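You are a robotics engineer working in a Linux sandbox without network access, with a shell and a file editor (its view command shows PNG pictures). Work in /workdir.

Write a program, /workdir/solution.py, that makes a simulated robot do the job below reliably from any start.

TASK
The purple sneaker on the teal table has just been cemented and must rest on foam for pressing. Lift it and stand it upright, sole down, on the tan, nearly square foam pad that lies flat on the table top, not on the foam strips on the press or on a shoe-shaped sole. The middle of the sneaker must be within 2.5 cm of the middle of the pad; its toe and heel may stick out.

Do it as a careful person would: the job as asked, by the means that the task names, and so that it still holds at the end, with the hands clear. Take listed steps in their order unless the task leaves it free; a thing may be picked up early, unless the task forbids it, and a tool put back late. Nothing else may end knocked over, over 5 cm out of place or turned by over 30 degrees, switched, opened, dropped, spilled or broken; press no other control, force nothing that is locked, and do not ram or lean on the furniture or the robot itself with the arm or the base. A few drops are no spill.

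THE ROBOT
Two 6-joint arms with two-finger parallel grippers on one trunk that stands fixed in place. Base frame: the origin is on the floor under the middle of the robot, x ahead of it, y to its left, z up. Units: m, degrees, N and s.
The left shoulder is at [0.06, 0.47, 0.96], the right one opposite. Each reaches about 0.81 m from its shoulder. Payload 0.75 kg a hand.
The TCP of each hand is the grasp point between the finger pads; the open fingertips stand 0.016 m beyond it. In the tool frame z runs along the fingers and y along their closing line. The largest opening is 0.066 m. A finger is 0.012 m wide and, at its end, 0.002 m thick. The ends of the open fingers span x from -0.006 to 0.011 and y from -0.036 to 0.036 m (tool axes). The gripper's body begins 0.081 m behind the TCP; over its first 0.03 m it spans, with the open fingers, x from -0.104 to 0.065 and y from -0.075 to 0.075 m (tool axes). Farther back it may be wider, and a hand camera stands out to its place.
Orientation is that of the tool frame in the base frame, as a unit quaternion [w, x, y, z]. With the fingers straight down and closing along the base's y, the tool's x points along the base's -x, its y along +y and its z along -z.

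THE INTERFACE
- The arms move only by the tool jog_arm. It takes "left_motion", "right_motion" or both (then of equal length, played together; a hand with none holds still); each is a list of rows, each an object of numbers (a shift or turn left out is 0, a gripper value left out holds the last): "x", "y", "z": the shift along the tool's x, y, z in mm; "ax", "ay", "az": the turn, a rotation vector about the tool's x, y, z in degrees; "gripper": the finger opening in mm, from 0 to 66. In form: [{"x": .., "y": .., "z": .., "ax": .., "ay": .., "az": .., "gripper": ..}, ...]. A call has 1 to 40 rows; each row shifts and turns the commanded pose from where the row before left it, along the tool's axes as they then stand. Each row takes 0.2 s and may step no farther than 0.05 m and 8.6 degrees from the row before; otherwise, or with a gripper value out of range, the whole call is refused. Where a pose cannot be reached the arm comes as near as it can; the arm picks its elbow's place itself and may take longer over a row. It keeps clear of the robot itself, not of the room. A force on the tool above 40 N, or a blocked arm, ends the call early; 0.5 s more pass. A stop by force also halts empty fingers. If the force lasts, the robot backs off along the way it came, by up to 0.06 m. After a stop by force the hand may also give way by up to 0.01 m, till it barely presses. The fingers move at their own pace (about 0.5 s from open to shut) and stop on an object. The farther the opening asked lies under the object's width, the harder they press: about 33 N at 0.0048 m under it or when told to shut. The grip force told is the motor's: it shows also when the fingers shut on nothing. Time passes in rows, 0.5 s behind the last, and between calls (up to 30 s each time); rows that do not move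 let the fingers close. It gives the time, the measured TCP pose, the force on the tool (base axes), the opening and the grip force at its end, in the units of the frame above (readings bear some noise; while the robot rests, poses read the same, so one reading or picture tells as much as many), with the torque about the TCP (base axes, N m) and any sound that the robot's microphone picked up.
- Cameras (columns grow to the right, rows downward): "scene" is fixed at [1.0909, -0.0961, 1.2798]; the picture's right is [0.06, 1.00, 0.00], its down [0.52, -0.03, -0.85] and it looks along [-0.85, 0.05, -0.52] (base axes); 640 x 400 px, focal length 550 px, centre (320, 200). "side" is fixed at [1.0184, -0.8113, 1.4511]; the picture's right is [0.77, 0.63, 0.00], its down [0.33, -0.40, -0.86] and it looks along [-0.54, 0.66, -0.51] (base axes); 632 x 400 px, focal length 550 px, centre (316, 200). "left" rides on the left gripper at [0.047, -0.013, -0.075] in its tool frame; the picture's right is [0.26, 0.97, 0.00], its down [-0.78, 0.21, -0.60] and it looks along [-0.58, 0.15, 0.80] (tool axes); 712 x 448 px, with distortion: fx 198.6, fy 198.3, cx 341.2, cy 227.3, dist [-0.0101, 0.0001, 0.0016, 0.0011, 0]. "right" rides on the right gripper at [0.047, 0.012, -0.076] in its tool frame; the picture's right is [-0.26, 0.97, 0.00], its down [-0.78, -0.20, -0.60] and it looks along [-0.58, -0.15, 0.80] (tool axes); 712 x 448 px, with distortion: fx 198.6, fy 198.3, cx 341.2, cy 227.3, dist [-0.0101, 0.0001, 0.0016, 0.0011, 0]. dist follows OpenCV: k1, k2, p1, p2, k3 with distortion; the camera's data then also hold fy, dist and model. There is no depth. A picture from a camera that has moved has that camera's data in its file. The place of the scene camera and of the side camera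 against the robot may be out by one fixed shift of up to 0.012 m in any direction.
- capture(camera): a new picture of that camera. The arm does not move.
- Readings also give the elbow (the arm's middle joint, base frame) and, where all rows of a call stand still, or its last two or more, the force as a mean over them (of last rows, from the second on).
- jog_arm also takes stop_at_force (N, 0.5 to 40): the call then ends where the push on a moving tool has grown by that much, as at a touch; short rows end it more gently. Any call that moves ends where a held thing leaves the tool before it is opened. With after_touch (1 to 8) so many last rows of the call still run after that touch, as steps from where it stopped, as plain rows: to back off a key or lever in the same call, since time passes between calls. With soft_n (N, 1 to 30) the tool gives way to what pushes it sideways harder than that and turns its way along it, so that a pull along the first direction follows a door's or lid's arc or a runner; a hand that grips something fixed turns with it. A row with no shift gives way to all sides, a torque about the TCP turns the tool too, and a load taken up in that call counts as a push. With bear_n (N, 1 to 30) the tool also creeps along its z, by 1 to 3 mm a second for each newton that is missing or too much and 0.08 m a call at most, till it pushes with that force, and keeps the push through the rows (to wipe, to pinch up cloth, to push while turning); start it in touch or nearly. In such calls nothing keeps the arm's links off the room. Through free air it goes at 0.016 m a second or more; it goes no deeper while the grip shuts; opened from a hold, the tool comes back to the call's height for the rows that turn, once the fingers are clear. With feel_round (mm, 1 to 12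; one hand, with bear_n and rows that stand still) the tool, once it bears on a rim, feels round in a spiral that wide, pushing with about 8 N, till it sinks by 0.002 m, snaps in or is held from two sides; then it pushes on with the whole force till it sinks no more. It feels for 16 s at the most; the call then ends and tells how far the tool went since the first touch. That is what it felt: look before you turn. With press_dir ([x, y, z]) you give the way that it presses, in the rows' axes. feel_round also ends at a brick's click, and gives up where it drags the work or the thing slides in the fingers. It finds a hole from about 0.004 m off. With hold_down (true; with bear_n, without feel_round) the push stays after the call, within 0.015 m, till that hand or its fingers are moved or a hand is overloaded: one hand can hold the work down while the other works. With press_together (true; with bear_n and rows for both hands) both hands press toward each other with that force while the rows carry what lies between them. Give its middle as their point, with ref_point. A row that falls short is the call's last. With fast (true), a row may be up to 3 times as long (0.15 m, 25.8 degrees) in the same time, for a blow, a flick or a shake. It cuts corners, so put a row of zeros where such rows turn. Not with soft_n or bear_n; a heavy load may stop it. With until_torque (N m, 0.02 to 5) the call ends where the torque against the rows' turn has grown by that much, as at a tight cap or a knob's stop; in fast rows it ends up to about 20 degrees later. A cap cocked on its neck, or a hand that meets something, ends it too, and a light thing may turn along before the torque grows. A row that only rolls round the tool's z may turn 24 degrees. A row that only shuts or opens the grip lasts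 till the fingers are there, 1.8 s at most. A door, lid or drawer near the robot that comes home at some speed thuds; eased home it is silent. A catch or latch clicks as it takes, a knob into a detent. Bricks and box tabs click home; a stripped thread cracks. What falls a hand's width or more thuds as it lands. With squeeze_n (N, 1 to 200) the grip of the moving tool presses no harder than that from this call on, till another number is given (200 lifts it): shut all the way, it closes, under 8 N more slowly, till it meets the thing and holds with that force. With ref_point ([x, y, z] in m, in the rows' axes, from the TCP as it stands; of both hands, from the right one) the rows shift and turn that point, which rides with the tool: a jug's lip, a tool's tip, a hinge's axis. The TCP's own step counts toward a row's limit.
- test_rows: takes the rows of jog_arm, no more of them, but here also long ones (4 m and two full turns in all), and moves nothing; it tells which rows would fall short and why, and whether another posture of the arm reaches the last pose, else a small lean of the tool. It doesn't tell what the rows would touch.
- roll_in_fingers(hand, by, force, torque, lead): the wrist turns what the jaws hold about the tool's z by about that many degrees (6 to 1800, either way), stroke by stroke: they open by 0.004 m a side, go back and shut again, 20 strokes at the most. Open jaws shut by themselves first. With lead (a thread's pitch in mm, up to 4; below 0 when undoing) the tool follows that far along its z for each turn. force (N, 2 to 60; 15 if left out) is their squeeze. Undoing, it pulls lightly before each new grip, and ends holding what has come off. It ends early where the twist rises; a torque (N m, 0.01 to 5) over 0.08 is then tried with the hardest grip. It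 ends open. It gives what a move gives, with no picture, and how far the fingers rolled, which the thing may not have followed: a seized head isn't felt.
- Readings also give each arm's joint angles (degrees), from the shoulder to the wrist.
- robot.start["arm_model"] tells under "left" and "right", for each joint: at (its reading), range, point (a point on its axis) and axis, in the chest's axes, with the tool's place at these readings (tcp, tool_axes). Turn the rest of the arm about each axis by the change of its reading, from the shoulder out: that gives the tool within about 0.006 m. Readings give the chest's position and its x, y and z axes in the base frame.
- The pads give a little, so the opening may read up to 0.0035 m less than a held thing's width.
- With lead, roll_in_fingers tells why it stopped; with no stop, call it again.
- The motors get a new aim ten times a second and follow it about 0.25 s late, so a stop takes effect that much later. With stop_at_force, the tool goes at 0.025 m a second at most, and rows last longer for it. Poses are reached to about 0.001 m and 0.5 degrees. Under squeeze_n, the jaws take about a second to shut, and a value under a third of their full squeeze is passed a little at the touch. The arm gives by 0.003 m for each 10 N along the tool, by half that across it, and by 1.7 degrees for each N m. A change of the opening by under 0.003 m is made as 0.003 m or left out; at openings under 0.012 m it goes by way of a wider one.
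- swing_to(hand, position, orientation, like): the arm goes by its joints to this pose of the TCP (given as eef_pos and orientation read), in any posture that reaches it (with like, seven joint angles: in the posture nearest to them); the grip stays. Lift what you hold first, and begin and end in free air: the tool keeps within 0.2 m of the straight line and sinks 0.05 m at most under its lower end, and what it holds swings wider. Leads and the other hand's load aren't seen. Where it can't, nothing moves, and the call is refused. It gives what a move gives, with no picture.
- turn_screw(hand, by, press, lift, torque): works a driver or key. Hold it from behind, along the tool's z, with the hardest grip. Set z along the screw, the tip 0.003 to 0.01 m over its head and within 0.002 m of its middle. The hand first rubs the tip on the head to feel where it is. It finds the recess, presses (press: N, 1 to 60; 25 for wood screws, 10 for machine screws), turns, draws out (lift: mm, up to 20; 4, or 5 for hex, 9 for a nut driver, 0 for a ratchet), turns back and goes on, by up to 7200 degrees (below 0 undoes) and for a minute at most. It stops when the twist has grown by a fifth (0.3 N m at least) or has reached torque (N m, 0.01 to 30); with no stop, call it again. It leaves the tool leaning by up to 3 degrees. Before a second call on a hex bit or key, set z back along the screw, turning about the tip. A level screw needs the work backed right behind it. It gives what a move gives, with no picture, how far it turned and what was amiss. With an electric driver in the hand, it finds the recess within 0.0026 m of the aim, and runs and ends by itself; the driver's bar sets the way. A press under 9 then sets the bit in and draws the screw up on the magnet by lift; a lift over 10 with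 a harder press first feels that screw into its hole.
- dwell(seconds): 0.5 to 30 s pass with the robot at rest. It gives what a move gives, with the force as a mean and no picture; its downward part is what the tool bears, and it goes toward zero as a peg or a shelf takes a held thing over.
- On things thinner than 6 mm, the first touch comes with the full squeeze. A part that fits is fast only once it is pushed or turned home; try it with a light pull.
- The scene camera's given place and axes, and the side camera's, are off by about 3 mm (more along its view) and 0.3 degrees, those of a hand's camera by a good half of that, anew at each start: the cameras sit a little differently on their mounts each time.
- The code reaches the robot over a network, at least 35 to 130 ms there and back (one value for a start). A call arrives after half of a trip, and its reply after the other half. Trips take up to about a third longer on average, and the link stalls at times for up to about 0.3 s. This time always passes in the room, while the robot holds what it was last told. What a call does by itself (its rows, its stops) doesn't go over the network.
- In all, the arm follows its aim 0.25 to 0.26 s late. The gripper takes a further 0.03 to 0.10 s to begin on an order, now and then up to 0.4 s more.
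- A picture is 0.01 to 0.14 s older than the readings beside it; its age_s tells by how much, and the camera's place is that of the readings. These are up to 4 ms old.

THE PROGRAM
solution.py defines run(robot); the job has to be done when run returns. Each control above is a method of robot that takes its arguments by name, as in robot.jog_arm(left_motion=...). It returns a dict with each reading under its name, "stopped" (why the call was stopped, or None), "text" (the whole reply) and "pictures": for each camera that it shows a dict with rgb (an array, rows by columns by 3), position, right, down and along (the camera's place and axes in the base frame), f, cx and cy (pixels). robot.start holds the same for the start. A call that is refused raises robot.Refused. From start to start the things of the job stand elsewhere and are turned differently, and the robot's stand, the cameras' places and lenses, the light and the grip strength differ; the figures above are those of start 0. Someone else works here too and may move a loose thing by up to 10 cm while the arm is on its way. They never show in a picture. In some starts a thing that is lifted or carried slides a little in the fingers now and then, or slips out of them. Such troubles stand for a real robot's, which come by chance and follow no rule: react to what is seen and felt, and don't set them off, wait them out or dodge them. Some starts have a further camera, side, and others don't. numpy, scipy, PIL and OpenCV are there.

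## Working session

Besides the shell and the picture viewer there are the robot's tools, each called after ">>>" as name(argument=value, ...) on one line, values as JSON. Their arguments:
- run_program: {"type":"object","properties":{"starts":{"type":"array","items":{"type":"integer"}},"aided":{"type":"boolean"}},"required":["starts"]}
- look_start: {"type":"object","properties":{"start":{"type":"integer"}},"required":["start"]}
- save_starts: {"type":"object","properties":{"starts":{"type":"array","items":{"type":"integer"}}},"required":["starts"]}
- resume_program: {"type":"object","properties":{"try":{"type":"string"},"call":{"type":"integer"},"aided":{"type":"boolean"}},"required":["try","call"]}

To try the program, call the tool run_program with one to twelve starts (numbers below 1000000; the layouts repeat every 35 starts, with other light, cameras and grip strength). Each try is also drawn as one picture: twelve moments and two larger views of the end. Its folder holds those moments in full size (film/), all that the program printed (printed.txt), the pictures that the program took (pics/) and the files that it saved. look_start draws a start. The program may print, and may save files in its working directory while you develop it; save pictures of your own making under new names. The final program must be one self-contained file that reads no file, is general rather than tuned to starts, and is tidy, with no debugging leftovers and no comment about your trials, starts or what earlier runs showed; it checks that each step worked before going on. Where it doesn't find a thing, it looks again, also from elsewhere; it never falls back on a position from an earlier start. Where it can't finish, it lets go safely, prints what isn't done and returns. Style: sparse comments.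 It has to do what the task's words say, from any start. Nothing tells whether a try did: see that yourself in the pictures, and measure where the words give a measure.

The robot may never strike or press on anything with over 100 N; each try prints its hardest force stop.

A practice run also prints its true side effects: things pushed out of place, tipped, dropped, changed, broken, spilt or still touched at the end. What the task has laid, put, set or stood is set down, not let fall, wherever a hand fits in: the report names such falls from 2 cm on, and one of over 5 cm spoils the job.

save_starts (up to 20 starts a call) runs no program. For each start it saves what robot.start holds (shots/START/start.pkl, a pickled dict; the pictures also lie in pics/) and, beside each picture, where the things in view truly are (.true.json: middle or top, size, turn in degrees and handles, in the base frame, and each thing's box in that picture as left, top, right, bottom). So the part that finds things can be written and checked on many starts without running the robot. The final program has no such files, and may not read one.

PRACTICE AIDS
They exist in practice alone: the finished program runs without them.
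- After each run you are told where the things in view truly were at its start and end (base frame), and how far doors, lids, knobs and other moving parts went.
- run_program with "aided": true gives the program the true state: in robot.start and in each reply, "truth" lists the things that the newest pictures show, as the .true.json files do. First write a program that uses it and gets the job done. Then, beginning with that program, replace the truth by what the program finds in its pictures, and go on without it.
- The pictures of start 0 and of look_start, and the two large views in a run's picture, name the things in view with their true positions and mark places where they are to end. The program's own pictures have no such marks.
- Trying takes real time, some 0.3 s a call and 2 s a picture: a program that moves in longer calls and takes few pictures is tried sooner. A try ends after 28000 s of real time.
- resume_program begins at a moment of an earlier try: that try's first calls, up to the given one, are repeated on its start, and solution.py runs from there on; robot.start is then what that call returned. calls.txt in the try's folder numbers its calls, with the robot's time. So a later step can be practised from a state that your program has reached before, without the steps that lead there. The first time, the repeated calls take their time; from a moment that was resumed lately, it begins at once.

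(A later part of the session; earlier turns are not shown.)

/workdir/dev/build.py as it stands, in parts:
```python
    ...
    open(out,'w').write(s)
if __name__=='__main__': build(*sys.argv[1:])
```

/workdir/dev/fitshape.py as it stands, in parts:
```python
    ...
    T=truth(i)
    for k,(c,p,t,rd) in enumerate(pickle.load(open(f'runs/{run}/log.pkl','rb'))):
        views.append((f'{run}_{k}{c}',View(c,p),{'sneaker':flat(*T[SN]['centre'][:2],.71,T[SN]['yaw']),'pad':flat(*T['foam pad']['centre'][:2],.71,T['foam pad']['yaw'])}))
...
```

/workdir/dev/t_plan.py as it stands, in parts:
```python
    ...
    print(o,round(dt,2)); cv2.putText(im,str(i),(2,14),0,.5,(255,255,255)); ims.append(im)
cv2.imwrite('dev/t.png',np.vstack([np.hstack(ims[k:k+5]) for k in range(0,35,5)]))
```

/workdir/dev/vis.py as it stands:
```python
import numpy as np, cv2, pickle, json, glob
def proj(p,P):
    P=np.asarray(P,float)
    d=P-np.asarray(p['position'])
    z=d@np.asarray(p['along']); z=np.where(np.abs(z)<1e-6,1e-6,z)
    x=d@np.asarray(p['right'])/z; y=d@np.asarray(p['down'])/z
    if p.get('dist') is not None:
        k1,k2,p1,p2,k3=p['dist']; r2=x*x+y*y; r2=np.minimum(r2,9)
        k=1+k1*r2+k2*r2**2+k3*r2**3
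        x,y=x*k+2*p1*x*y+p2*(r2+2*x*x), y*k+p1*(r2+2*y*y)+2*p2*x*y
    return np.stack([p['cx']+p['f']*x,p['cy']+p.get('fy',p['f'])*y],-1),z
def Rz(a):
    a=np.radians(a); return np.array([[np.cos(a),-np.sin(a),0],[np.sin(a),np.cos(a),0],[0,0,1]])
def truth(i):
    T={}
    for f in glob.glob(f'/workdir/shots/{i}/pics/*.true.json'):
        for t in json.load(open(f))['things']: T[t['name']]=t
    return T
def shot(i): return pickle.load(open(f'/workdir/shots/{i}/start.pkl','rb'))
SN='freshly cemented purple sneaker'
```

>>> run_program(starts=[8,34], aided=true)

```text
start 8: the program ran to its end; ended at 114 s after 95 calls; force stops 0; side effects: foam pad was pushed out of place; picture: runs/008_start8/film.png
truly, at the start (base frame, m): freshly cemented purple sneaker middle [0.381, -0.152, 0.759], turned 90.0 degrees; foam pad middle [0.346, 0.228, 0.716], turned 34.0 degrees; sponge middle [0.6, 0.025, 0.726]; black rubber sole middle [0.644, 0.21, 0.714], turned -90.0 degrees; hammer middle [0.515, -0.19, 0.724], turned -92.0 degrees; tin lid middle [0.58, 0.45, 0.76], turned -100.0 degrees; index card middle [0.608, -0.15, 0.711], turned -90.0 degrees; cement tin middle [0.58, 0.45, 0.736], turned -100.0 degrees; rubber stamp middle [0.605, -0.285, 0.749], turned -180.0 degrees; brown soleless shoe middle [0.751, 0.22, 0.75], turned -89.0 degrees
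truly, at the end (base frame, m): freshly cemented purple sneaker middle [0.448, 0.47, 0.771], turned 126.0 degrees; foam pad middle [0.444, 0.471, 0.716], turned 28.0 degrees; small spray bottle trigger middle [0.525, -0.521, 0.89], turned to -0.0 degrees (shut 0.0, open 20.0); hammer middle [0.515, -0.19, 0.724], turned -92.0 degrees; ink pad middle [0.54, -0.405, 0.718], turned -90.0 degrees; rubber stamp middle [0.605, -0.285, 0.749], turned -180.0 degrees; small spray bottle middle [0.535, -0.55, 0.822], turned -70.0 degrees; tin lid middle [0.596, 0.459, 0.76], turned -96.0 degrees
truly, parts that move: small spray bottle trigger turns from 0 (shut) to 20 (open) degrees: -0 at the start, -0 to -0 on the way, -0 at the end
151.2 tilt 0.3 ERR [-2.4 11.   0.8] -179.2 truetilt 0 | sneaker [421.9 374.1 803.1] yaw 106.0 tilt 31.8 ERR [-2.7  8.1  4.7] 0.0 truetilt 33
PLAN left wall 0.03 turned True lean 20 -> [442.5 481. ] yaw 126 final True
  t91.8 left rows 9   F [-14.3, -0.9, -2.7] w 0.0056 f 21.7  
     slide to [462. 411. 890.] err [-1.5 -0.2 -4.1] 0.5deg
     fuse pad True {'scene': 0.82, 'right': 0.52} u 3 [3.6 2.5] 
     fuse sneaker True {'scene': 0.42, 'right': 0.59} u 8 [17.8 20.6] 
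LOOK held [True, True] | pad [444.2 479.8 711.6] yaw -152.1 tilt 0.4 ERR [-0.8  9.7  1.6] 179.9 truetilt 0 | sneaker [463.7 451.4 804.4] yaw 124.1 tilt 31.4 ERR [0.3 6.5 3.2] -2.9 truetilt 32
  t93.5 left rows 2   F [1.2, 0.6, -10.0] w 0.0056 f 21.3  
     slide to [464. 409. 891.] err [0.5 0.5 2. ] 0.6deg
SET DOWN grip [-68.7  25.6  53.1]
  t94.4 left rows 1   F [2.9, -0.5, 3.9] w 0.0056 f 20.7  
     slide to [464. 410. 885.] err [-2.6 -1.3 -3.7] 0.5deg
  t99.3 left rows 8 {'stop_at_force': 8}  F [-0.5, -0.3, -3.7] w 0.0054 f 20.6 stopped in row 7 (left hand): the force on the tool changed by as much as was asked; the commanded pose now lies on the row's line, as far along as the tool got 
     slide to [464. 409. 772.] err [-1.8 -2.1 13.2] 0.5deg
  t100.3 left rows 1  grip 40 F [4.2, -1.5, -5.1] w 0.0395 f 0.0  
  t103.0 left rows 10   F [-0.4, -0.9, -9.3] w 0.0395 f 0.1  
     slide to [439. 444. 904.] err [-1.3  1.6  6.8] 0.6deg
  t104.0 left rows 1  grip 66 F [-1.6, -0.7, -9.8] w 0.0654 f 0.1  
     fuse pad True {'scene': 0.48, 'right': 0.36, 'left': 0.44} u 2 [2.5 0.4 1.1] 
     fuse sneaker True {'scene': 0.73, 'right': 0.69, 'left': 0.66} u 9 [ 7.7  7.8 53.2] 
LOOK [True, True] | pad [444.2 478.9 710.5] yaw -152.5 tilt 0.4 ERR [0.2 7.8 0.5] 179.5 truetilt 0 | sneaker [451.9 479.4 722.7] yaw 126.2 tilt 2.7 ERR [2.8 7.4 0.6] 0.2 truetilt 0
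  t108.7 right rows 16   F [12.3, 6.5, 4.2] w 0.0659 f 0.0  
     swing to [ 330. -270. 1040.] err [-1.  -2.5  4.2] 1.6deg
  t113.8 left rows 22   F [2.2, -1.4, -7.3] w 0.0654 f 0.0  
     swing to [ 330.  270. 1040.] err [ 1.3 -1.5  1.1] 0.8deg
     fuse pad True {'scene': 0.5, 'right': 0.41, 'left': 0.4} u 3 [1.9 2.7 5.4] 
     fuse sneaker True {'scene': 0.5, 'right': 0.66, 'left': 0.44} u 7 [ 5.1 16.2  2.9] 
LOOK [True, True] | pad [444.8 477.8 711. ] yaw -152.5 tilt 0.5 ERR [0.8 6.7 1. ] 179.5 truetilt 0 | sneaker [453.2 475.9 724.2] yaw 126.4 tilt 2.2 ERR [4.  4.4 2.2] 0.4 truetilt 0
Done: the sneaker stands on the pad, 9 mm from its middle.

start 34: the program ran to its end; ended at 62 s after 59 calls; force stops 0; side effects: none; picture: runs/008_start34/film.png
truly, at the start (base frame, m): freshly cemented purple sneaker middle [0.331, -0.229, 0.759], turned 90.0 degrees; foam pad middle [0.329, 0.098, 0.716], turned 62.0 degrees; hammer middle [0.465, -0.24, 0.724], turned -92.0 degrees; rubber stamp middle [0.555, -0.335, 0.749], turned -180.0 degrees; index card middle [0.558, -0.2, 0.711], turned -90.0 degrees; ink pad middle [0.49, -0.455, 0.718], turned -90.0 degrees; small spray bottle trigger middle [0.475, -0.571, 0.89], turned to -0.0 degrees (shut 0.0, open 20.0); sponge middle [0.55, -0.025, 0.726]; plastic cup middle [0.635, -0.485, 0.77], turned 90.0 degrees; small spray bottle middle [0.485, -0.6, 0.822], turned -70.0 degrees; black rubber sole middle [0.594, 0.16, 0.714], turned -90.0 degrees; plastic cup middle [0.75, -0.485, 0.77], turned 90.0 degrees; lid middle [0.615, -0.63, 0.776], turned 90.0 degrees; brown soleless shoe middle [0.701, 0.17, 0.75], turned -89.0 degrees; tub middle [0.615, -0.63, 0.744], turned 90.0 degrees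; tin lid middle [0.53, 0.4, 0.76], turned -100.0 degrees
truly, at the end (base frame, m): freshly cemented purple sneaker middle [0.336, 0.1, 0.771], turned 96.0 degrees; foam pad middle [0.329, 0.098, 0.716], turned 62.0 degrees; hammer middle [0.465, -0.24, 0.724], turned -92.0 degrees; tin lid middle [0.53, 0.4, 0.76], turned -100.0 degrees; small spray bottle trigger middle [0.475, -0.571, 0.89], turned to -0.0 degrees (shut 0.0, open 20.0); cement tin middle [0.53, 0.4, 0.736], turned -100.0 degrees; rubber stamp middle [0.555, -0.335, 0.749], turned -180.0 degrees; ink pad middle [0.49, -0.455, 0.718], turned -90.0 degrees; nail brush middle [0.465, 0.505, 0.727], turned 170.0 degrees; index card middle [0.558, -0.2, 0.711], turned -90.0 degrees; black rubber sole middle [0.594, 0.16, 0.714], turned -90.0 degrees; small spray bottle middle [0.485, -0.6, 0.822], turned -70.0 degrees
truly, parts that move: small spray bottle trigger turns from 0 (shut) to 20 (open) degrees: -0 at the start, -0 to -0 on the way, -0 at the end
797.] err [  1.1  -4.1 -10.4] 1.4deg
  t44.7 right rows 1   F [14.2, 29.3, -9.6] w 0.0048 f 32.8  
     slide to [307.  53. 797.] err [ -2.9  -3.3 -11.6] 1.2deg
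  t45.5 right rows 1   F [-0.6, -1.8, -11.2] w 0.0048 f 32.8  
     slide to [307.  53. 797.] err [ 0.7 -0.4  1.9] 0.5deg
     fuse pad True {'scene': 0.44, 'left': 0.51} u 0 [0.6 3.5] 
     fuse sneaker True {'scene': 0.49, 'left': 0.41, 'side': 0.39} u 7 [48.4 32.1  5.6] 
LOOK held [True, True] | pad [329.2  98.5 710.9] yaw 61.7 tilt 0.4 ERR [0.2 0.6 0.9] -0.3 truetilt 0 | sneaker [337.6  98.9 745. ] yaw 92.0 tilt 2.8 ERR [-4.6 -2.3  1.9] -3.0 truetilt 5
  t46.9 right rows 1   F [14.2, 29.4, -9.0] w 0.0048 f 32.9  
     slide to [301.  51. 801.] err [-0.8 -1.2 -1. ] 0.3deg
SET DOWN grip [-46.3  30.7  54.2]
  t47.7 right rows 1   F [-2.1, -6.1, 2.1] w 0.0048 f 32.7  
     slide to [300.  50. 792.] err [-1.8  2.2  7.4] 0.7deg
  t48.8 right rows 2 {'stop_at_force': 8}  F [5.7, 10.8, -1.4] w 0.0048 f 33.1 stopped in row 1 (right hand): the force on the tool changed by as much as was asked; the commanded pose now lies on the row's line, as far along as the tool got 
     slide to [301.  51. 772.] err [-1.8  0.5 22.4] 0.5deg
  t49.8 right rows 1  grip 40 F [6.5, 13.9, -1.6] w 0.0398 f 0.1  
  t52.3 right rows 9   F [-2.0, -0.8, -8.9] w 0.0398 f 0.0  
     slide to [299.  30. 909.] err [-1.1 -1.8  1.6] 0.1deg
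  t53.4 right rows 1  grip 66 F [-1.9, -2.1, -9.6] w 0.0658 f 0.2  
     fuse pad True {'scene': 0.4, 'right': 0.49, 'left': 0.52} u 3 [0.8 1.5 2.2] 
     fuse sneaker True {'scene': 0.84, 'right': 0.75, 'left': 0.73, 'side': 0.77} u 6 [10.8  5.6 17.   4.6] 
LOOK [True, True] | pad [329.3  98.  711.2] yaw 61.8 tilt 0.5 ERR [0.3 0.  1.2] -0.2 truetilt 0 | sneaker [336.3  99.6 725.4] yaw 95.8 tilt 0.8 ERR [ 0.7 -0.9  3.4] -0.2 truetilt 0
  t58.8 right rows 20   F [13.5, 7.5, 3.6] w 0.0658 f 0.0  
     swing to [ 330. -270. 1040.] err [-0.8 -0.5  1.2] 1.6deg
  t61.4 left rows 10   F [-10.7, 6.9, -5.6] w 0.066 f 0.1  
     swing to [ 330.  270. 1040.] err [ 5.9 -1.7 -4.8] 0.7deg
     fuse pad True {'scene': 0.41, 'right': 0.52, 'left': 0.56} u 3 [0.5 1.2 2.7] 
     fuse sneaker True {'scene': 0.82, 'right': 0.8, 'left': 0.75, 'side': 0.86} u 7 [10.6 15.9 15.6  4.8] 
LOOK [True, True] | pad [329.8  98.1 711.6] yaw 61.7 tilt 0.5 ERR [0.8 0.1 1.6] -0.3 truetilt 0 | sneaker [337.6 100.  725.9] yaw 95.9 tilt 0.8 ERR [ 1.5 -0.7  3.9] -0.1 truetilt 0
Done: the sneaker stands on the pad, 8 mm from its middle.
```

```bash
cd /workdir; cut -c1-250 runs/008_start8/printed.txt
```

```text
  t3.2 right rows 13   F [13.0, 7.6, 6.1] w 0.0659 f 0.1  
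     swing to [ 330. -270. 1040.] err [ 0.4 -1.1  0.6] 0.6deg
  t6.3 left rows 12   F [12.3, -7.0, 4.5] w 0.0659 f 0.1  
     swing to [ 330.  270. 1040.] err [-0.2 -0.1  2. ] 0.6deg
     fuse pad True {'scene': 0.95, 'right': 1.0, 'left': 0.89, 'side': 0.82} u 5 [2.3 1.7 2.1 1.3] RESET
     fuse sneaker True {'scene': 0.91, 'right': 0.99, 'left': 0.96, 'side': 0.95} u 6 [4.3 6.1 7.8 3.8] RESET
LOOK [True, True] | pad [347.7 229.9 712.7] yaw 33.6 tilt 0.4 ERR [1.6 1.9 2.7] -0.4 truetilt 0 | sneaker [ 382.6 -151.8  713.1] yaw 90.2 tilt 0.1 ERR [1.7 0.1 3.1] 0.2 truetilt 0
PLAN right wall 0.03 turned False lean 0 -> [300. -40.] yaw 90 final False
  t11.6 left rows 4   F [-12.5, 3.7, -4.6] w 0.0659 f 0.1  
     swing to [ 383.  260. 1023.] err [ 1.3 -1.6 -1.6] 0.3deg
  t16.8 right rows 22   F [-10.0, -9.9, -0.2] w 0.0659 f 0.0  
     swing to [ 353. -197.  918.] err [0.9 1.5 0.2] 0.3deg
     fuse pad True {'scene': 0.95, 'right': 0.96, 'left': 0.96, 'side': 0.84} u 5 [2.1 3.6 2.5 2. ] 
     fuse sneaker True {'scene': 0.92, 'right': 0.97, 'left': 0.92, 'side': 0.95} u 4 [ 4.   6.1 10.   4.2] 
LOOK [True, True] | pad [347.9 229.6 711.9] yaw 33.6 tilt 0.7 ERR [1.9 1.7 1.9] -0.4 truetilt 0 | sneaker [ 382.7 -152.8  712.5] yaw 90.0 tilt 0.2 ERR [ 1.8 -0.9  2.5] 0.0 truetilt 0
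  t19.6 right rows 6   F [1.2, 2.3, 7.4] w 0.0659 f 0.1  
     slide to [ 353. -198.  842.] err [-2.8 -1.8 -1.9] 0.5deg
     fuse pad True {'scene': 0.95, 'right': 0.96, 'left': 0.95, 'side': 0.85} u 1 [2.1 3.9 2.6 1.8] 
     fuse sneaker True {'scene': 0.88, 'right': 0.88, 'left': 0.8, 'side': 0.84} u 2 [4.2 4.6 8.4 4.2] 
LOOK [True, True] | pad [348.3 229.4 711.6] yaw 33.6 tilt 0.7 ERR [2.3 1.5 1.6] -0.4 truetilt 0 | sneaker [ 383.1 -153.2  712.3] yaw 90.0 tilt 0.2 ERR [ 2.2 -1.4  2.3] 0.0 truetilt 0
  t21.5 right rows 1  grip 40 F [1.9, 3.0, 5.2] w 0.04 f 0.0  
  t22.4 right rows 1   F [1.6, 3.1, 5.8] w 0.04 f 0.1  
     slide to [ 350. -199.  832.] err [0.  0.3 2.3] 0.1deg
  t25.6 right rows 5 {'stop_at_force': 15}  F [3.5, 3.9, 5.0] w 0.04 f 0.0  
     slide to [ 353. -198.  767.] err [ 0.8 -1.6 -1.1] 0.1deg
  t26.7 right rows 1  grip 0 F [-0.3, -0.4, 7.5] w 0.0054 f 20.9  
  t28.0 right rows 3   F [-1.6, -1.4, -12.1] w 0.007 f 21.1  
     slide to [ 354. -200.  800.] err [-0.3  0.7 -1.9] 0.8deg
     fuse pad True {'scene': 0.95, 'left': 0.96, 'side': 0.86} u 0 [1.8 2.7 2. ] 
     fuse sneaker False {'scene': 0.79, 'left': 0.67, 'side': 0.64} u 38 [27.9 80.5 32.6] 
LOOK held [True, False] | pad [348.5 229.4 711.7] yaw 33.6 tilt 0.7 ERR [2.5 1.5 1.7] -0.4 truetilt 0 | sneaker [ 382.2 -152.7  744.8] yaw 90.5 tilt 0.5 ERR [ 4.4  2.7 25.8] -3.5 truetilt 8
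PLAN right wall 0.03 turned False lean 0 -> [300. -40.] yaw 90 final False
  t30.8 left rows 6   F [12.9, -4.4, 3.8] w 0.0659 f 0.1  
     swing to [ 300.  260. 1022.] err [-3.1  2.   4.3] 0.2deg
  t33.4 right rows 10   F [-7.1, -15.0, 0.4] w 0.0066 f 20.9  
     slide to [271. -87. 800.] err [-1.4  1.1 -0.2] 0.2deg
     fuse pad True {'scene': 0.94, 'left': 0.91, 'side': 0.85} u 0 [1.8 3.  1.5] 
     fuse sneaker True {'scene': 0.6, 'left': 0.5, 'side': 0.53} u 22 [ 8.2 54.7  9.9] 
LOOK held [True, True] | pad [347.6 230.4 711. ] yaw 33.5 tilt 0.6 ERR [1.6 2.5 1. ] -0.5 truetilt 0 | sneaker [299.  -44.3 724.8] yaw 91.8 tilt 12.3 ERR [-5.4 -1.3  2.6] -2.2 truetilt 9
  t35.4 right rows 3   F [-0.9, -1.1, -11.8] w 0.0066 f 21.2  
     slide to [285. -82. 832.] err [ 0.4 -1.1 -2.9] 0.4deg
  t36.4 right rows 1   F [2.8, 5.6, -9.4] w 0.0066 f 21.2  
     slide to [285. -82. 832.] err [0.6 0.4 1.1] 0.1deg
SET DOWN grip [-41.9  15.2  78.9]
  t37.3 right rows 1   F [0.5, -0.4, 2.2] w 0.0066 f 21.4  
     slide to [286. -82. 825.] err [0.3 0.9 0.4] 0.2deg
  t39.8 right rows 3 {'stop_at_force': 8}  F [-6.0, -9.9, -1.6] w 0.0066 f 21.0 stopped in row 3 (right hand): the force on the tool changed by as much as was asked; the commanded pose now lies on the row's line, as far along as the tool got 
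     slide to [285. -82. 785.] err [0.2 0.5 8.7] 0.8deg
  t40.8 right rows 1  grip 40 F [2.1, 3.5, 0.9] w 0.0405 f 0.1  
  t43.3 right rows 9   F [-1.2, -0.1, -8.7] w 0.0405 f 0.1  
     slide to [286. -83. 911.] err [-0.   0.7  0.4] 0.3deg
  t44.3 right rows 1  grip 66 F [1.4, 3.6, -7.2] w 0.0659 f 0.1  
     fuse pad True {'scene': 0.92, 'right': 0.89, 'left': 0.83, 'side': 0.85} u 4 [2.1 5.3 3.8 1.2] 
     fuse sneaker True {'scene': 0.76, 'right': 0.98, 'left': 0.93, 'side': 0.99} u 3 [6.7 6.9 8.3 3.9] 
LOOK [True, True] | pad [347.8 230.7 711.8] yaw 33.4 tilt 0.7 ERR [1.8 2.8 1.8] -0.6 truetilt 0 | sneaker [318.7 -39.4 712.6] yaw 89.2 tilt 0.4 ERR [1.8 0.2 2.6] 0.2 truetilt 0
PLAN left wall 0.03 turned True lean 20 -> [347.8 230.7] yaw 89 final True
  t49.9 right rows 19   F [13.4, 5.1, 1.5] w 0.0659 f 0.0  
     swing to [ 319. -339. 1022.] err [-2.3 -2.2 -0.4] 1.1deg
  t54.7 left rows 20   F [-9.3, 18.4, -1.4] w 0.0659 f 0.0  
     swing to [289. -44. 909.] err [  2.   -1.2 -10.7] 1.0deg
  t55.5 left rows 1   F [11.4, -19.3, -0.7] w 0.0659 f 0.0  
     slide to [289. -44. 909.] err [-0.2  2.  -4.2] 0.8deg
     fuse pad True {'scene': 0.94, 'right': 0.77, 'side': 0.86} u 1 [1.7 3.6 1.2] 
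     fuse sneaker True {'scene': 0.73, 'right': 0.98, 'left': 0.88, 'side': 0.96} u 2 [5.7 7.7 5.6 3.9] 
LOOK [True, True] | pad [348.3 229.9 712.2] yaw 33.6 tilt 0.7 ERR [2.3 2.  2.2] -0.4 truetilt 0 | sneaker [319.2 -40.  713.3] yaw 89.3 tilt 0.3 ERR [ 2.3 -0.2  3.3] 0.3 truetilt 0
  t58.2 left rows 6   F [-8.5, 18.3, 1.4] w 0.0659 f 0.0  
     slide to [289. -70. 839.] err [-0.5 -3.8  5.5] 0.5deg
     fuse pad True {'scene': 0.92, 'right': 0.33, 'side': 0.87} u 0 [1.6 0.6 1.2] 
     fuse sneaker True {'scene': 0.74, 'right': 0.92, 'left': 0.68, 'side': 0.89} u 1 [3.2 5.9 5.1 4.1] 
LOOK [True, True] | pad [348.5 229.9 712.5] yaw 33.6 tilt 0.7 ERR [2.5 1.9 2.5] -0.4 truetilt 0 | sneaker [319.5 -39.9 713.6] yaw 89.3 tilt 0.3 ERR [ 2.6 -0.1  3.6] 0.3 truetilt 0
  t60.1 left rows 1  grip 40 F [-7.3, 17.0, 1.4] w 0.04 f 0.0  
  t60.9 left rows 1   F [1.9, -4.9, 6.0] w 0.04 f 0.1  
     slide to [289. -71. 834.] err [-0.   3.9 -2.6] 0.6deg
  t61.8 left rows 1   F [-8.2, 18.4, 3.3] w 0.04 f 0.0  
     slide to [289. -70. 824.] err [ 0.5 -1.5  0.6] 0.5deg
  t64.8 left rows 5 {'stop_at_force': 15}  F [-9.7, 19.1, 6.2] w 0.0398 f 0.2  
     slide to [289. -95. 768.] err [-2.   1.1  2. ] 0.3deg
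  t65.9 left rows 1  grip 0 F [-7.0, 15.0, 6.4] w 0.0058 f 20.9  
  t67.3 left rows 3   F [-0.1, 2.0, -10.8] w 0.0056 f 21.4  
     slide to [288. -96. 808.] err [ -2.1   5.7 -13.7] 1.9deg
  t68.4 left rows 2   F [2.4, -3.0, -9.4] w 0.0056 f 21.0  
     slide to [288. -96. 808.] err [ 0.8  0.  -0.4] 0.3deg
     fuse pad True {'scene': 0.94, 'side': 0.87} u 0 [2.1 2. ] 
     fuse sneaker True {'scene': 0.66, 'right': 0.36, 'side': 0.54} u 15 [ 7.  14.6 16. ] 
LOOK held [True, True] | pad [349.7 232.4 712.4] yaw 33.6 tilt 0.6 ERR [3.7 4.5 2.4] -0.4 truetilt 0 | sneaker [318.  -46.2 738.8] yaw 92.8 tilt 16.4 ERR [-4.3  1.5  3.8] -0.2 truetilt 15
PLAN left wall 0.03 turned True lean 20 -> [349.7 232.4] yaw 93 final True
  t70.7 right rows 5   F [-11.4, 1.6, -5.8] w 0.0659 f 0.1  
     swing to [ 350. -393. 1023.] err [ 1.1  1.  -0.2] 0.2deg
  t75.4 left rows 20   F [9.8, -10.4, -8.7] w 0.0056 f 21.2  
     slide to [330. 170. 844.] err [-2.  -1.6  4.4] 1.2deg
  t79.8 right rows 19   F [-10.8, -15.1, -5.6] w 0.0659 f 0.1  
     swing to [ 350.  -68. 1023.] err [ 4.1  0.6 -4.8] 1.2deg
     fuse pad True {'scene': 0.86, 'right': 0.27} u 1 [2.6 0.3] RESET
     fuse sneaker True {'scene': 0.61, 'right': 0.65, 'side': 0.52} u 20 [ 7.1 24.7 19.2] 
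LOOK held [True, True] | pad [405.8 407.9 711.6] yaw 43.2 tilt 0.1 ERR [2.8 9.9 1.6] 0.2 truetilt 0 | sneaker [352.7 205.7 768. ] yaw 93.1 tilt 27.6 ERR [-4.3  6.6  3.5] -1.9 truetilt 28
PLAN left wall 0.03 turned True lean 20 -> [405.8 407.9] yaw 103 final True
  t82.6 right rows 5   F [14.2, 13.0, 1.2] w 0.0659 f 0.1  
     swing to [ 406. -129. 1022.] err [-3.8 -1.8 -2.8] 1.0deg
  t86.2 left rows 14   F [1.6, 0.1, -9.9] w 0.0056 f 21.4  
     slide to [401. 339. 880.] err [ 1.4 -1.6  3.8] 0.6deg
  t88.2 right rows 7   F [-16.5, -16.8, -6.8] w 0.0659 f 0.0  
     swing to [ 406.  -50. 1022.] err [1.  0.7 3.2] 0.2deg
     fuse pad True {'scene': 0.56, 'right': 0.44} u 1 [1.1 2.6] RESET
     fuse sneaker True {'scene': 0.61, 'right': 0.46, 'side': 0.52} u 6 [19.1 19.5  5.9] 
LOOK held [True, True] | pad [442.5 481.  710.8] yaw -151.2 tilt 0.3 ERR [-2.4 11.   0.8] -179.2 truetilt 0 | sneaker [421.9 374.1 803.1] yaw 106.0 tilt 31.8 ERR [-2.7  8.1  4.7] 0.0 truetilt 33
PLAN left wall 0.03 turned True lean 20 -> [442.5 481. ] yaw 126 final True
  t91.8 left rows 9   F [-14.3, -0.9, -2.7] w 0.0056 f 21.7  
     slide to [462. 411. 890.] err [-1.5 -0.2 -4.1] 0.5deg
     fuse pad True {'scene': 0.82, 'right': 0.52} u 3 [3.6 2.5] 
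     fuse sneaker True {'scene': 0.42, 'right': 0.59} u 8 [17.8 20.6] 
LOOK held [True, True] | pad [444.2 479.8 711.6] yaw -152.1 tilt 0.4 ERR [-0.8  9.7  1.6] 179.9 truetilt 0 | sneaker [463.7 451.4 804.4] yaw 124.1 tilt 31.4 ERR [0.3 6.5 3.2] -2.9 truetilt 32
  t93.5 left rows 2   F [1.2, 0.6, -10.0] w 0.0056 f 21.3  
     slide to [464. 409. 891.] err [0.5 0.5 2. ] 0.6deg
SET DOWN grip [-68.7  25.6  53.1]
  t94.4 left rows 1   F [2.9, -0.5, 3.9] w 0.0056 f 20.7  
     slide to [464. 410. 885.] err [-2.6 -1.3 -3.7] 0.5deg
  t99.3 left rows 8 {'stop_at_force': 8}  F [-0.5, -0.3, -3.7] w 0.0054 f 20.6 stopped in row 7 (left hand): the force on the tool changed by as much as was asked; the commanded pose now lies on the row's line, as far along as the tool got 
     slide to [464. 409. 772.] err [-1.8 -2.1 13.2] 0.5deg
  t100.3 left rows 1  grip 40 F [4.2, -1.5, -5.1] w 0.0395 f 0.0  
  t103.0 left rows 10   F [-0.4, -0.9, -9.3] w 0.0395 f 0.1  
     slide to [439. 444. 904.] err [-1.3  1.6  6.8] 0.6deg
  t104.0 left rows 1  grip 66 F [-1.6, -0.7, -9.8] w 0.0654 f 0.1  
     fuse pad True {'scene': 0.48, 'right': 0.36, 'left': 0.44} u 2 [2.5 0.4 1.1] 
     fuse sneaker True {'scene': 0.73, 'right': 0.69, 'left': 0.66} u 9 [ 7.7  7.8 53.2] 
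LOOK [True, True] | pad [444.2 478.9 710.5] yaw -152.5 tilt 0.4 ERR [0.2 7.8 0.5] 179.5 truetilt 0 | sneaker [451.9 479.4 722.7] yaw 126.2 tilt 2.7 ERR [2.8 7.4 0.6] 0.2 truetilt 0
  t108.7 right rows 16   F [12.3, 6.5, 4.2] w 0.0659 f 0.0  
     swing to [ 330. -270. 1040.] err [-1.  -2.5  4.2] 1.6deg
  t113.8 left rows 22   F [2.2, -1.4, -7.3] w 0.0654 f 0.0  
     swing to [ 330.  270. 1040.] err [ 1.3 -1.5  1.1] 0.8deg
     fuse pad True {'scene': 0.5, 'right': 0.41, 'left': 0.4} u 3 [1.9 2.7 5.4] 
     fuse sneaker True {'scene': 0.5, 'right': 0.66, 'left': 0.44} u 7 [ 5.1 16.2  2.9] 
LOOK [True, True] | pad [444.8 477.8 711. ] yaw -152.5 tilt 0.5 ERR [0.8 6.7 1. ] 179.5 truetilt 0 | sneaker [453.2 475.9 724.2] yaw 126.4 tilt 2.2 ERR [4.  4.4 2.2] 0.4 truetilt 0
Done: the sneaker stands on the pad, 9 mm from its middle.
```

View /workdir/runs/008_start8/film.png

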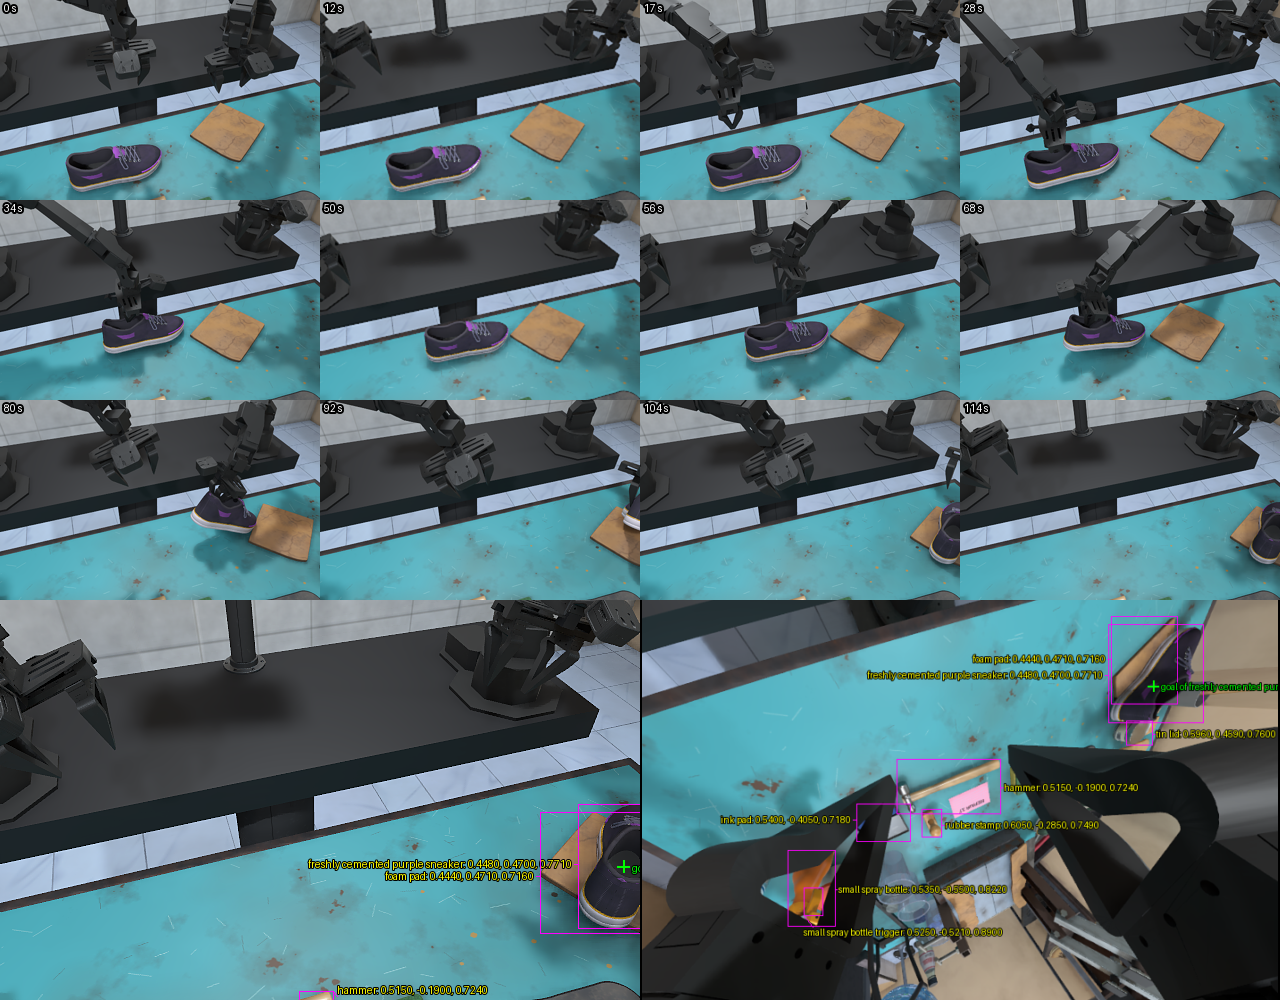

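```bash
cd /workdir; cat > dev/crop.py <<'EOF'
import sys,pickle; sys.path.insert(0,'dev')
from vis import *
def crop(run,items,half=0.17,size=400,cols=4,out='dev/t.png'):
    st,L=pickle.load(open(f'runs/{run}/log.pkl','rb')); ims=[]
    for k,c in items:
        vs,held,T=L[k]; p=[v[1] for v in vs if v[0]==c]
        if not p: ims.append(np.zeros((size,size,3),np.uint8)); continue
        p=p[0]; u,z=proj(p,np.array(T['sneaker']['centre'])+[0,0,0.02]); r=half*p['f']/z
        M=np.array([[size/2/r,0,size/2-u[0]*size/2/r],[0,size/2/r,size/2-u[1]*size/2/r]])
        im=cv2.warpAffine(p['rgb'][:,:,::-1],M,(size,size),flags=cv2.INTER_CUBIC); im=(255*(im/255.)**0.65).astype(np.uint8)
        cv2.putText(im,f'{k} {c}',(4,16),0,.55,(0,255,255),2); ims.append(im)
    while len(ims)%cols: ims.append(np.zeros_like(ims[0]))
    cv2.imwrite(out,np.vstack([np.hstack(ims[k:k+cols]) for k in range(0,len(ims),cols)]))
if __name__=='__main__':
    crop(sys.argv[1],[(int(a.split(':')[0]),a.split(':')[1]) for a in sys.argv[2:]])
EOF
python3 dev/crop.py 008_start8 1:right 2:right 2:scene 2:side 3:scene 3:side 3:left 4:left 8:scene 8:side 9:scene 9:right; cut -c1-220 runs/008_start34/printed.txt | sed -n 1,60p
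```

```text
  t4.0 left rows 17   F [12.9, -7.8, 6.3] w 0.066 f 0.1  
     swing to [ 330.  270. 1040.] err [-0.2  1.4  2.9] 1.1deg
  t6.6 right rows 10   F [13.6, 8.2, 4.0] w 0.066 f 0.0  
     swing to [ 330. -270. 1040.] err [-1.6 -0.9  0.5] 0.3deg
     fuse pad True {'scene': 0.71, 'right': 0.95, 'left': 0.89, 'side': 0.59} u 11 [1.  2.1 2.1 0.9] RESET
     fuse sneaker True {'scene': 0.92, 'right': 0.98, 'left': 0.91, 'side': 0.89} u 9 [ 4.   5.3 10.8  5.5] RESET
LOOK [True, True] | pad [325.6  99.2 712.5] yaw 61.5 tilt 0.4 ERR [-3.4  1.3  2.5] -0.5 truetilt 0 | sneaker [ 327.4 -230.3  713.5] yaw 90.0 tilt 0.3 ERR [-3.5 -1.5  3.5] -0.0 truetilt 0
PLAN right wall 0.03 turned False lean 10 -> [325.6  99.2] yaw 90 final True
  t12.9 left rows 9   F [12.7, -1.1, 3.4] w 0.066 f 0.1  
     swing to [ 327.  399. 1023.] err [-4.   0.9  1.7] 0.3deg
  t17.6 right rows 20   F [1.2, 0.3, 7.6] w 0.066 f 0.1  
     swing to [ 298. -302.  916.] err [ 3.2  1.3 -0.4] 0.3deg
     fuse pad True {'scene': 0.71, 'right': 0.97, 'left': 0.94, 'side': 0.6} u 5 [1.  2.5 3.7 2.1] 
     fuse sneaker True {'scene': 0.87, 'right': 0.97, 'left': 0.87, 'side': 0.81} u 2 [3.3 7.1 9.4 5.7] 
LOOK [True, True] | pad [327.8  99.1 711. ] yaw 61.5 tilt 0.4 ERR [-1.2  1.2  1. ] -0.5 truetilt 0 | sneaker [ 329.2 -231.2  711.9] yaw 90.0 tilt 0.3 ERR [-1.7 -2.4  1.9] -0.0 truetilt 0
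  t20.1 right rows 6   F [3.7, 1.8, 7.2] w 0.066 f 0.2  
     slide to [ 299. -290.  841.] err [-1.   0.4  0. ] 0.4deg
     fuse pad True {'scene': 0.71, 'right': 0.89, 'left': 0.92, 'side': 0.54} u 1 [1.1 3.6 3.2 1. ] 
     fuse sneaker False {'scene': 0.92, 'right': 0.49} u 792 [189.9 528.1] 
     fuse sneaker True {'scene': 0.92, 'right': 0.98, 'left': 0.83, 'side': 0.51} u 47 [39.4  3.1 16.9 12.1] RESET
LOOK [True, True] | pad [328.2  98.4 711.1] yaw 61.5 tilt 0.4 ERR [-0.8  0.5  1.1] -0.5 truetilt 0 | sneaker [ 312.4 -302.8  709.8] yaw 89.6 tilt 0.3 ERR [-1.4  1.3 -0.2] -0.4 truetilt 0
  t23.3 right rows 5   F [-0.5, 1.7, -12.0] w 0.066 f 0.1  
     slide to [ 297. -304.  910.] err [1.3 0.9 2.3] 0.4deg
  t24.1 right rows 1  grip 66 F [-1.2, 1.2, -12.3] w 0.066 f 0.0  
PLAN right wall 0.03 turned False lean 10 -> [328.2  98.4] yaw 90 final True
  t25.9 right rows 5   F [13.1, 7.2, -2.5] w 0.066 f 0.0  
     swing to [ 283. -373.  913.] err [-2.2  1.   2.1] 0.6deg
     fuse pad True {'scene': 0.71, 'right': 0.95, 'left': 0.9, 'side': 0.55} u 3 [1.6 3.1 4.2 2.2] 
     fuse sneaker True {'scene': 0.93, 'right': 0.98, 'left': 0.89, 'side': 0.59} u 34 [15.7  8.   9.4  6. ] 
LOOK [True, True] | pad [328.2  98.6 710.9] yaw 61.4 tilt 0.5 ERR [-0.8  0.6  0.9] -0.6 truetilt 0 | sneaker [ 311.1 -307.2  710.5] yaw 89.7 tilt 0.4 ERR [-2.6 -3.5  0.5] -0.3 truetilt 0
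  t28.5 right rows 6   F [3.4, -0.6, 7.8] w 0.066 f 0.0  
     slide to [ 282. -366.  839.] err [ 0.4 -2.  -3.9] 0.6deg
     fuse pad True {'scene': 0.71, 'right': 0.9, 'left': 0.95, 'side': 0.54} u 1 [1.  3.4 4.2 1.2] 
     fuse sneaker True {'scene': 0.92, 'right': 0.9, 'left': 0.82, 'side': 0.52} u 6 [6.8 6.2 7.8 6. ] 
LOOK [True, True] | pad [328.4  98.8 711. ] yaw 61.4 tilt 0.5 ERR [-0.6  0.8  1. ] -0.6 truetilt 0 | sneaker [ 310.9 -307.8  710.9] yaw 89.7 tilt 0.5 ERR [-2.8 -4.2  0.9] -0.3 truetilt 0
  t30.3 right rows 1  grip 40 F [1.6, -1.4, 7.1] w 0.04 f 0.1  
  t31.1 right rows 1   F [3.7, 0.4, 8.2] w 0.04 f 0.2  
     slide to [ 282. -365.  827.] err [ 0.7 -0.1 -0.2] 0.2deg
  t34.3 right rows 5 {'stop_at_force': 15}  F [3.0, -0.9, 7.3] w 0.04 f 0.1  
     slide to [ 281. -353.  766.] err [-0.4  0.1  1. ] 0.4deg
  t35.5 right rows 1  grip 0 F [1.3, -1.1, 6.8] w 0.005 f 32.1  
  t36.7 right rows 3   F [-0.5, -2.0, -15.4] w 0.0048 f 33.1  
     slide to [ 279. -353.  802.] err [1.5 0.8 2. ] 0.7deg
     fuse pad True {'scene': 0.71, 'left': 0.93, 'side': 0.56} u 1 [1.1 4.1 1.3] 
     fuse sneaker True {'scene': 0.73, 'left': 0.91, 'side': 0.54} u 11 [43.3 13.2 10.5] 
LOOK held [True, True] | pad [331.3  99.6 711.2] yaw 61.5 tilt 0.4 ERR [2.3 1.6 1.2] -0.5 truetilt 0 | sneaker [ 307.8 -306.7  754.9] yaw 92.9 tilt 1.4 ERR [-4.8 -5.7  3.9] -2.1 truetilt 4
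PLAN right wall 0.03 turned False lean 10 -> [331.3  99.6] yaw 93 final True
  t43.9 right rows 29   F [-12.1, -25.6, 0.3] w 0.0048 f 32.7  
     slide to [307.  53. 797.] err [  1.1  -4.1 -10.4] 1.4deg
  t44.7 right rows 1   F [14.2, 29.3, -9.6] w 0.0048 f 32.8  
     slide to [307.  53. 797.] err [ -2.9  -3.3 -11.6] 1.2deg
  t45.5 right rows 1   F [-0.6, -1.8, -11.2] w 0.0048 f 32.8  
     slide to [307.  53. 797.] err [ 0.7 -0.4  1.9] 0.5deg
     fuse pad True {'scene': 0.44, 'left': 0.51} u 0 [0.6 3.5] 
     fuse sneaker True {'scene': 0.49, 'left': 0.41, 'side': 0.39} u 7 [48.4 32.1  5.6] 
LOOK held [True, True] | pad [329.2  98.5 710.9] yaw 61.7 tilt 0.4 ERR [0.2 0.6 0.9] -0.3 truetilt 0 | sneaker [337.6  98.9 745. ] yaw 92.0 tilt 2.8 ERR [-4.6 -2.3  1.9] -3.0 truetilt 5
  t46.9 right rows 1   F [14.2, 29.4, -9.0] w 0.0048 f 32.9  
     slide to [301.  51. 801.] err [-0.8 -1.2 -1. ] 0.3deg
SET DOWN grip [-46.3  30.7  54.2]
  t47.7 right rows 1   F [-2.1, -6.1, 2.1] w 0.0048 f 32.7  
```

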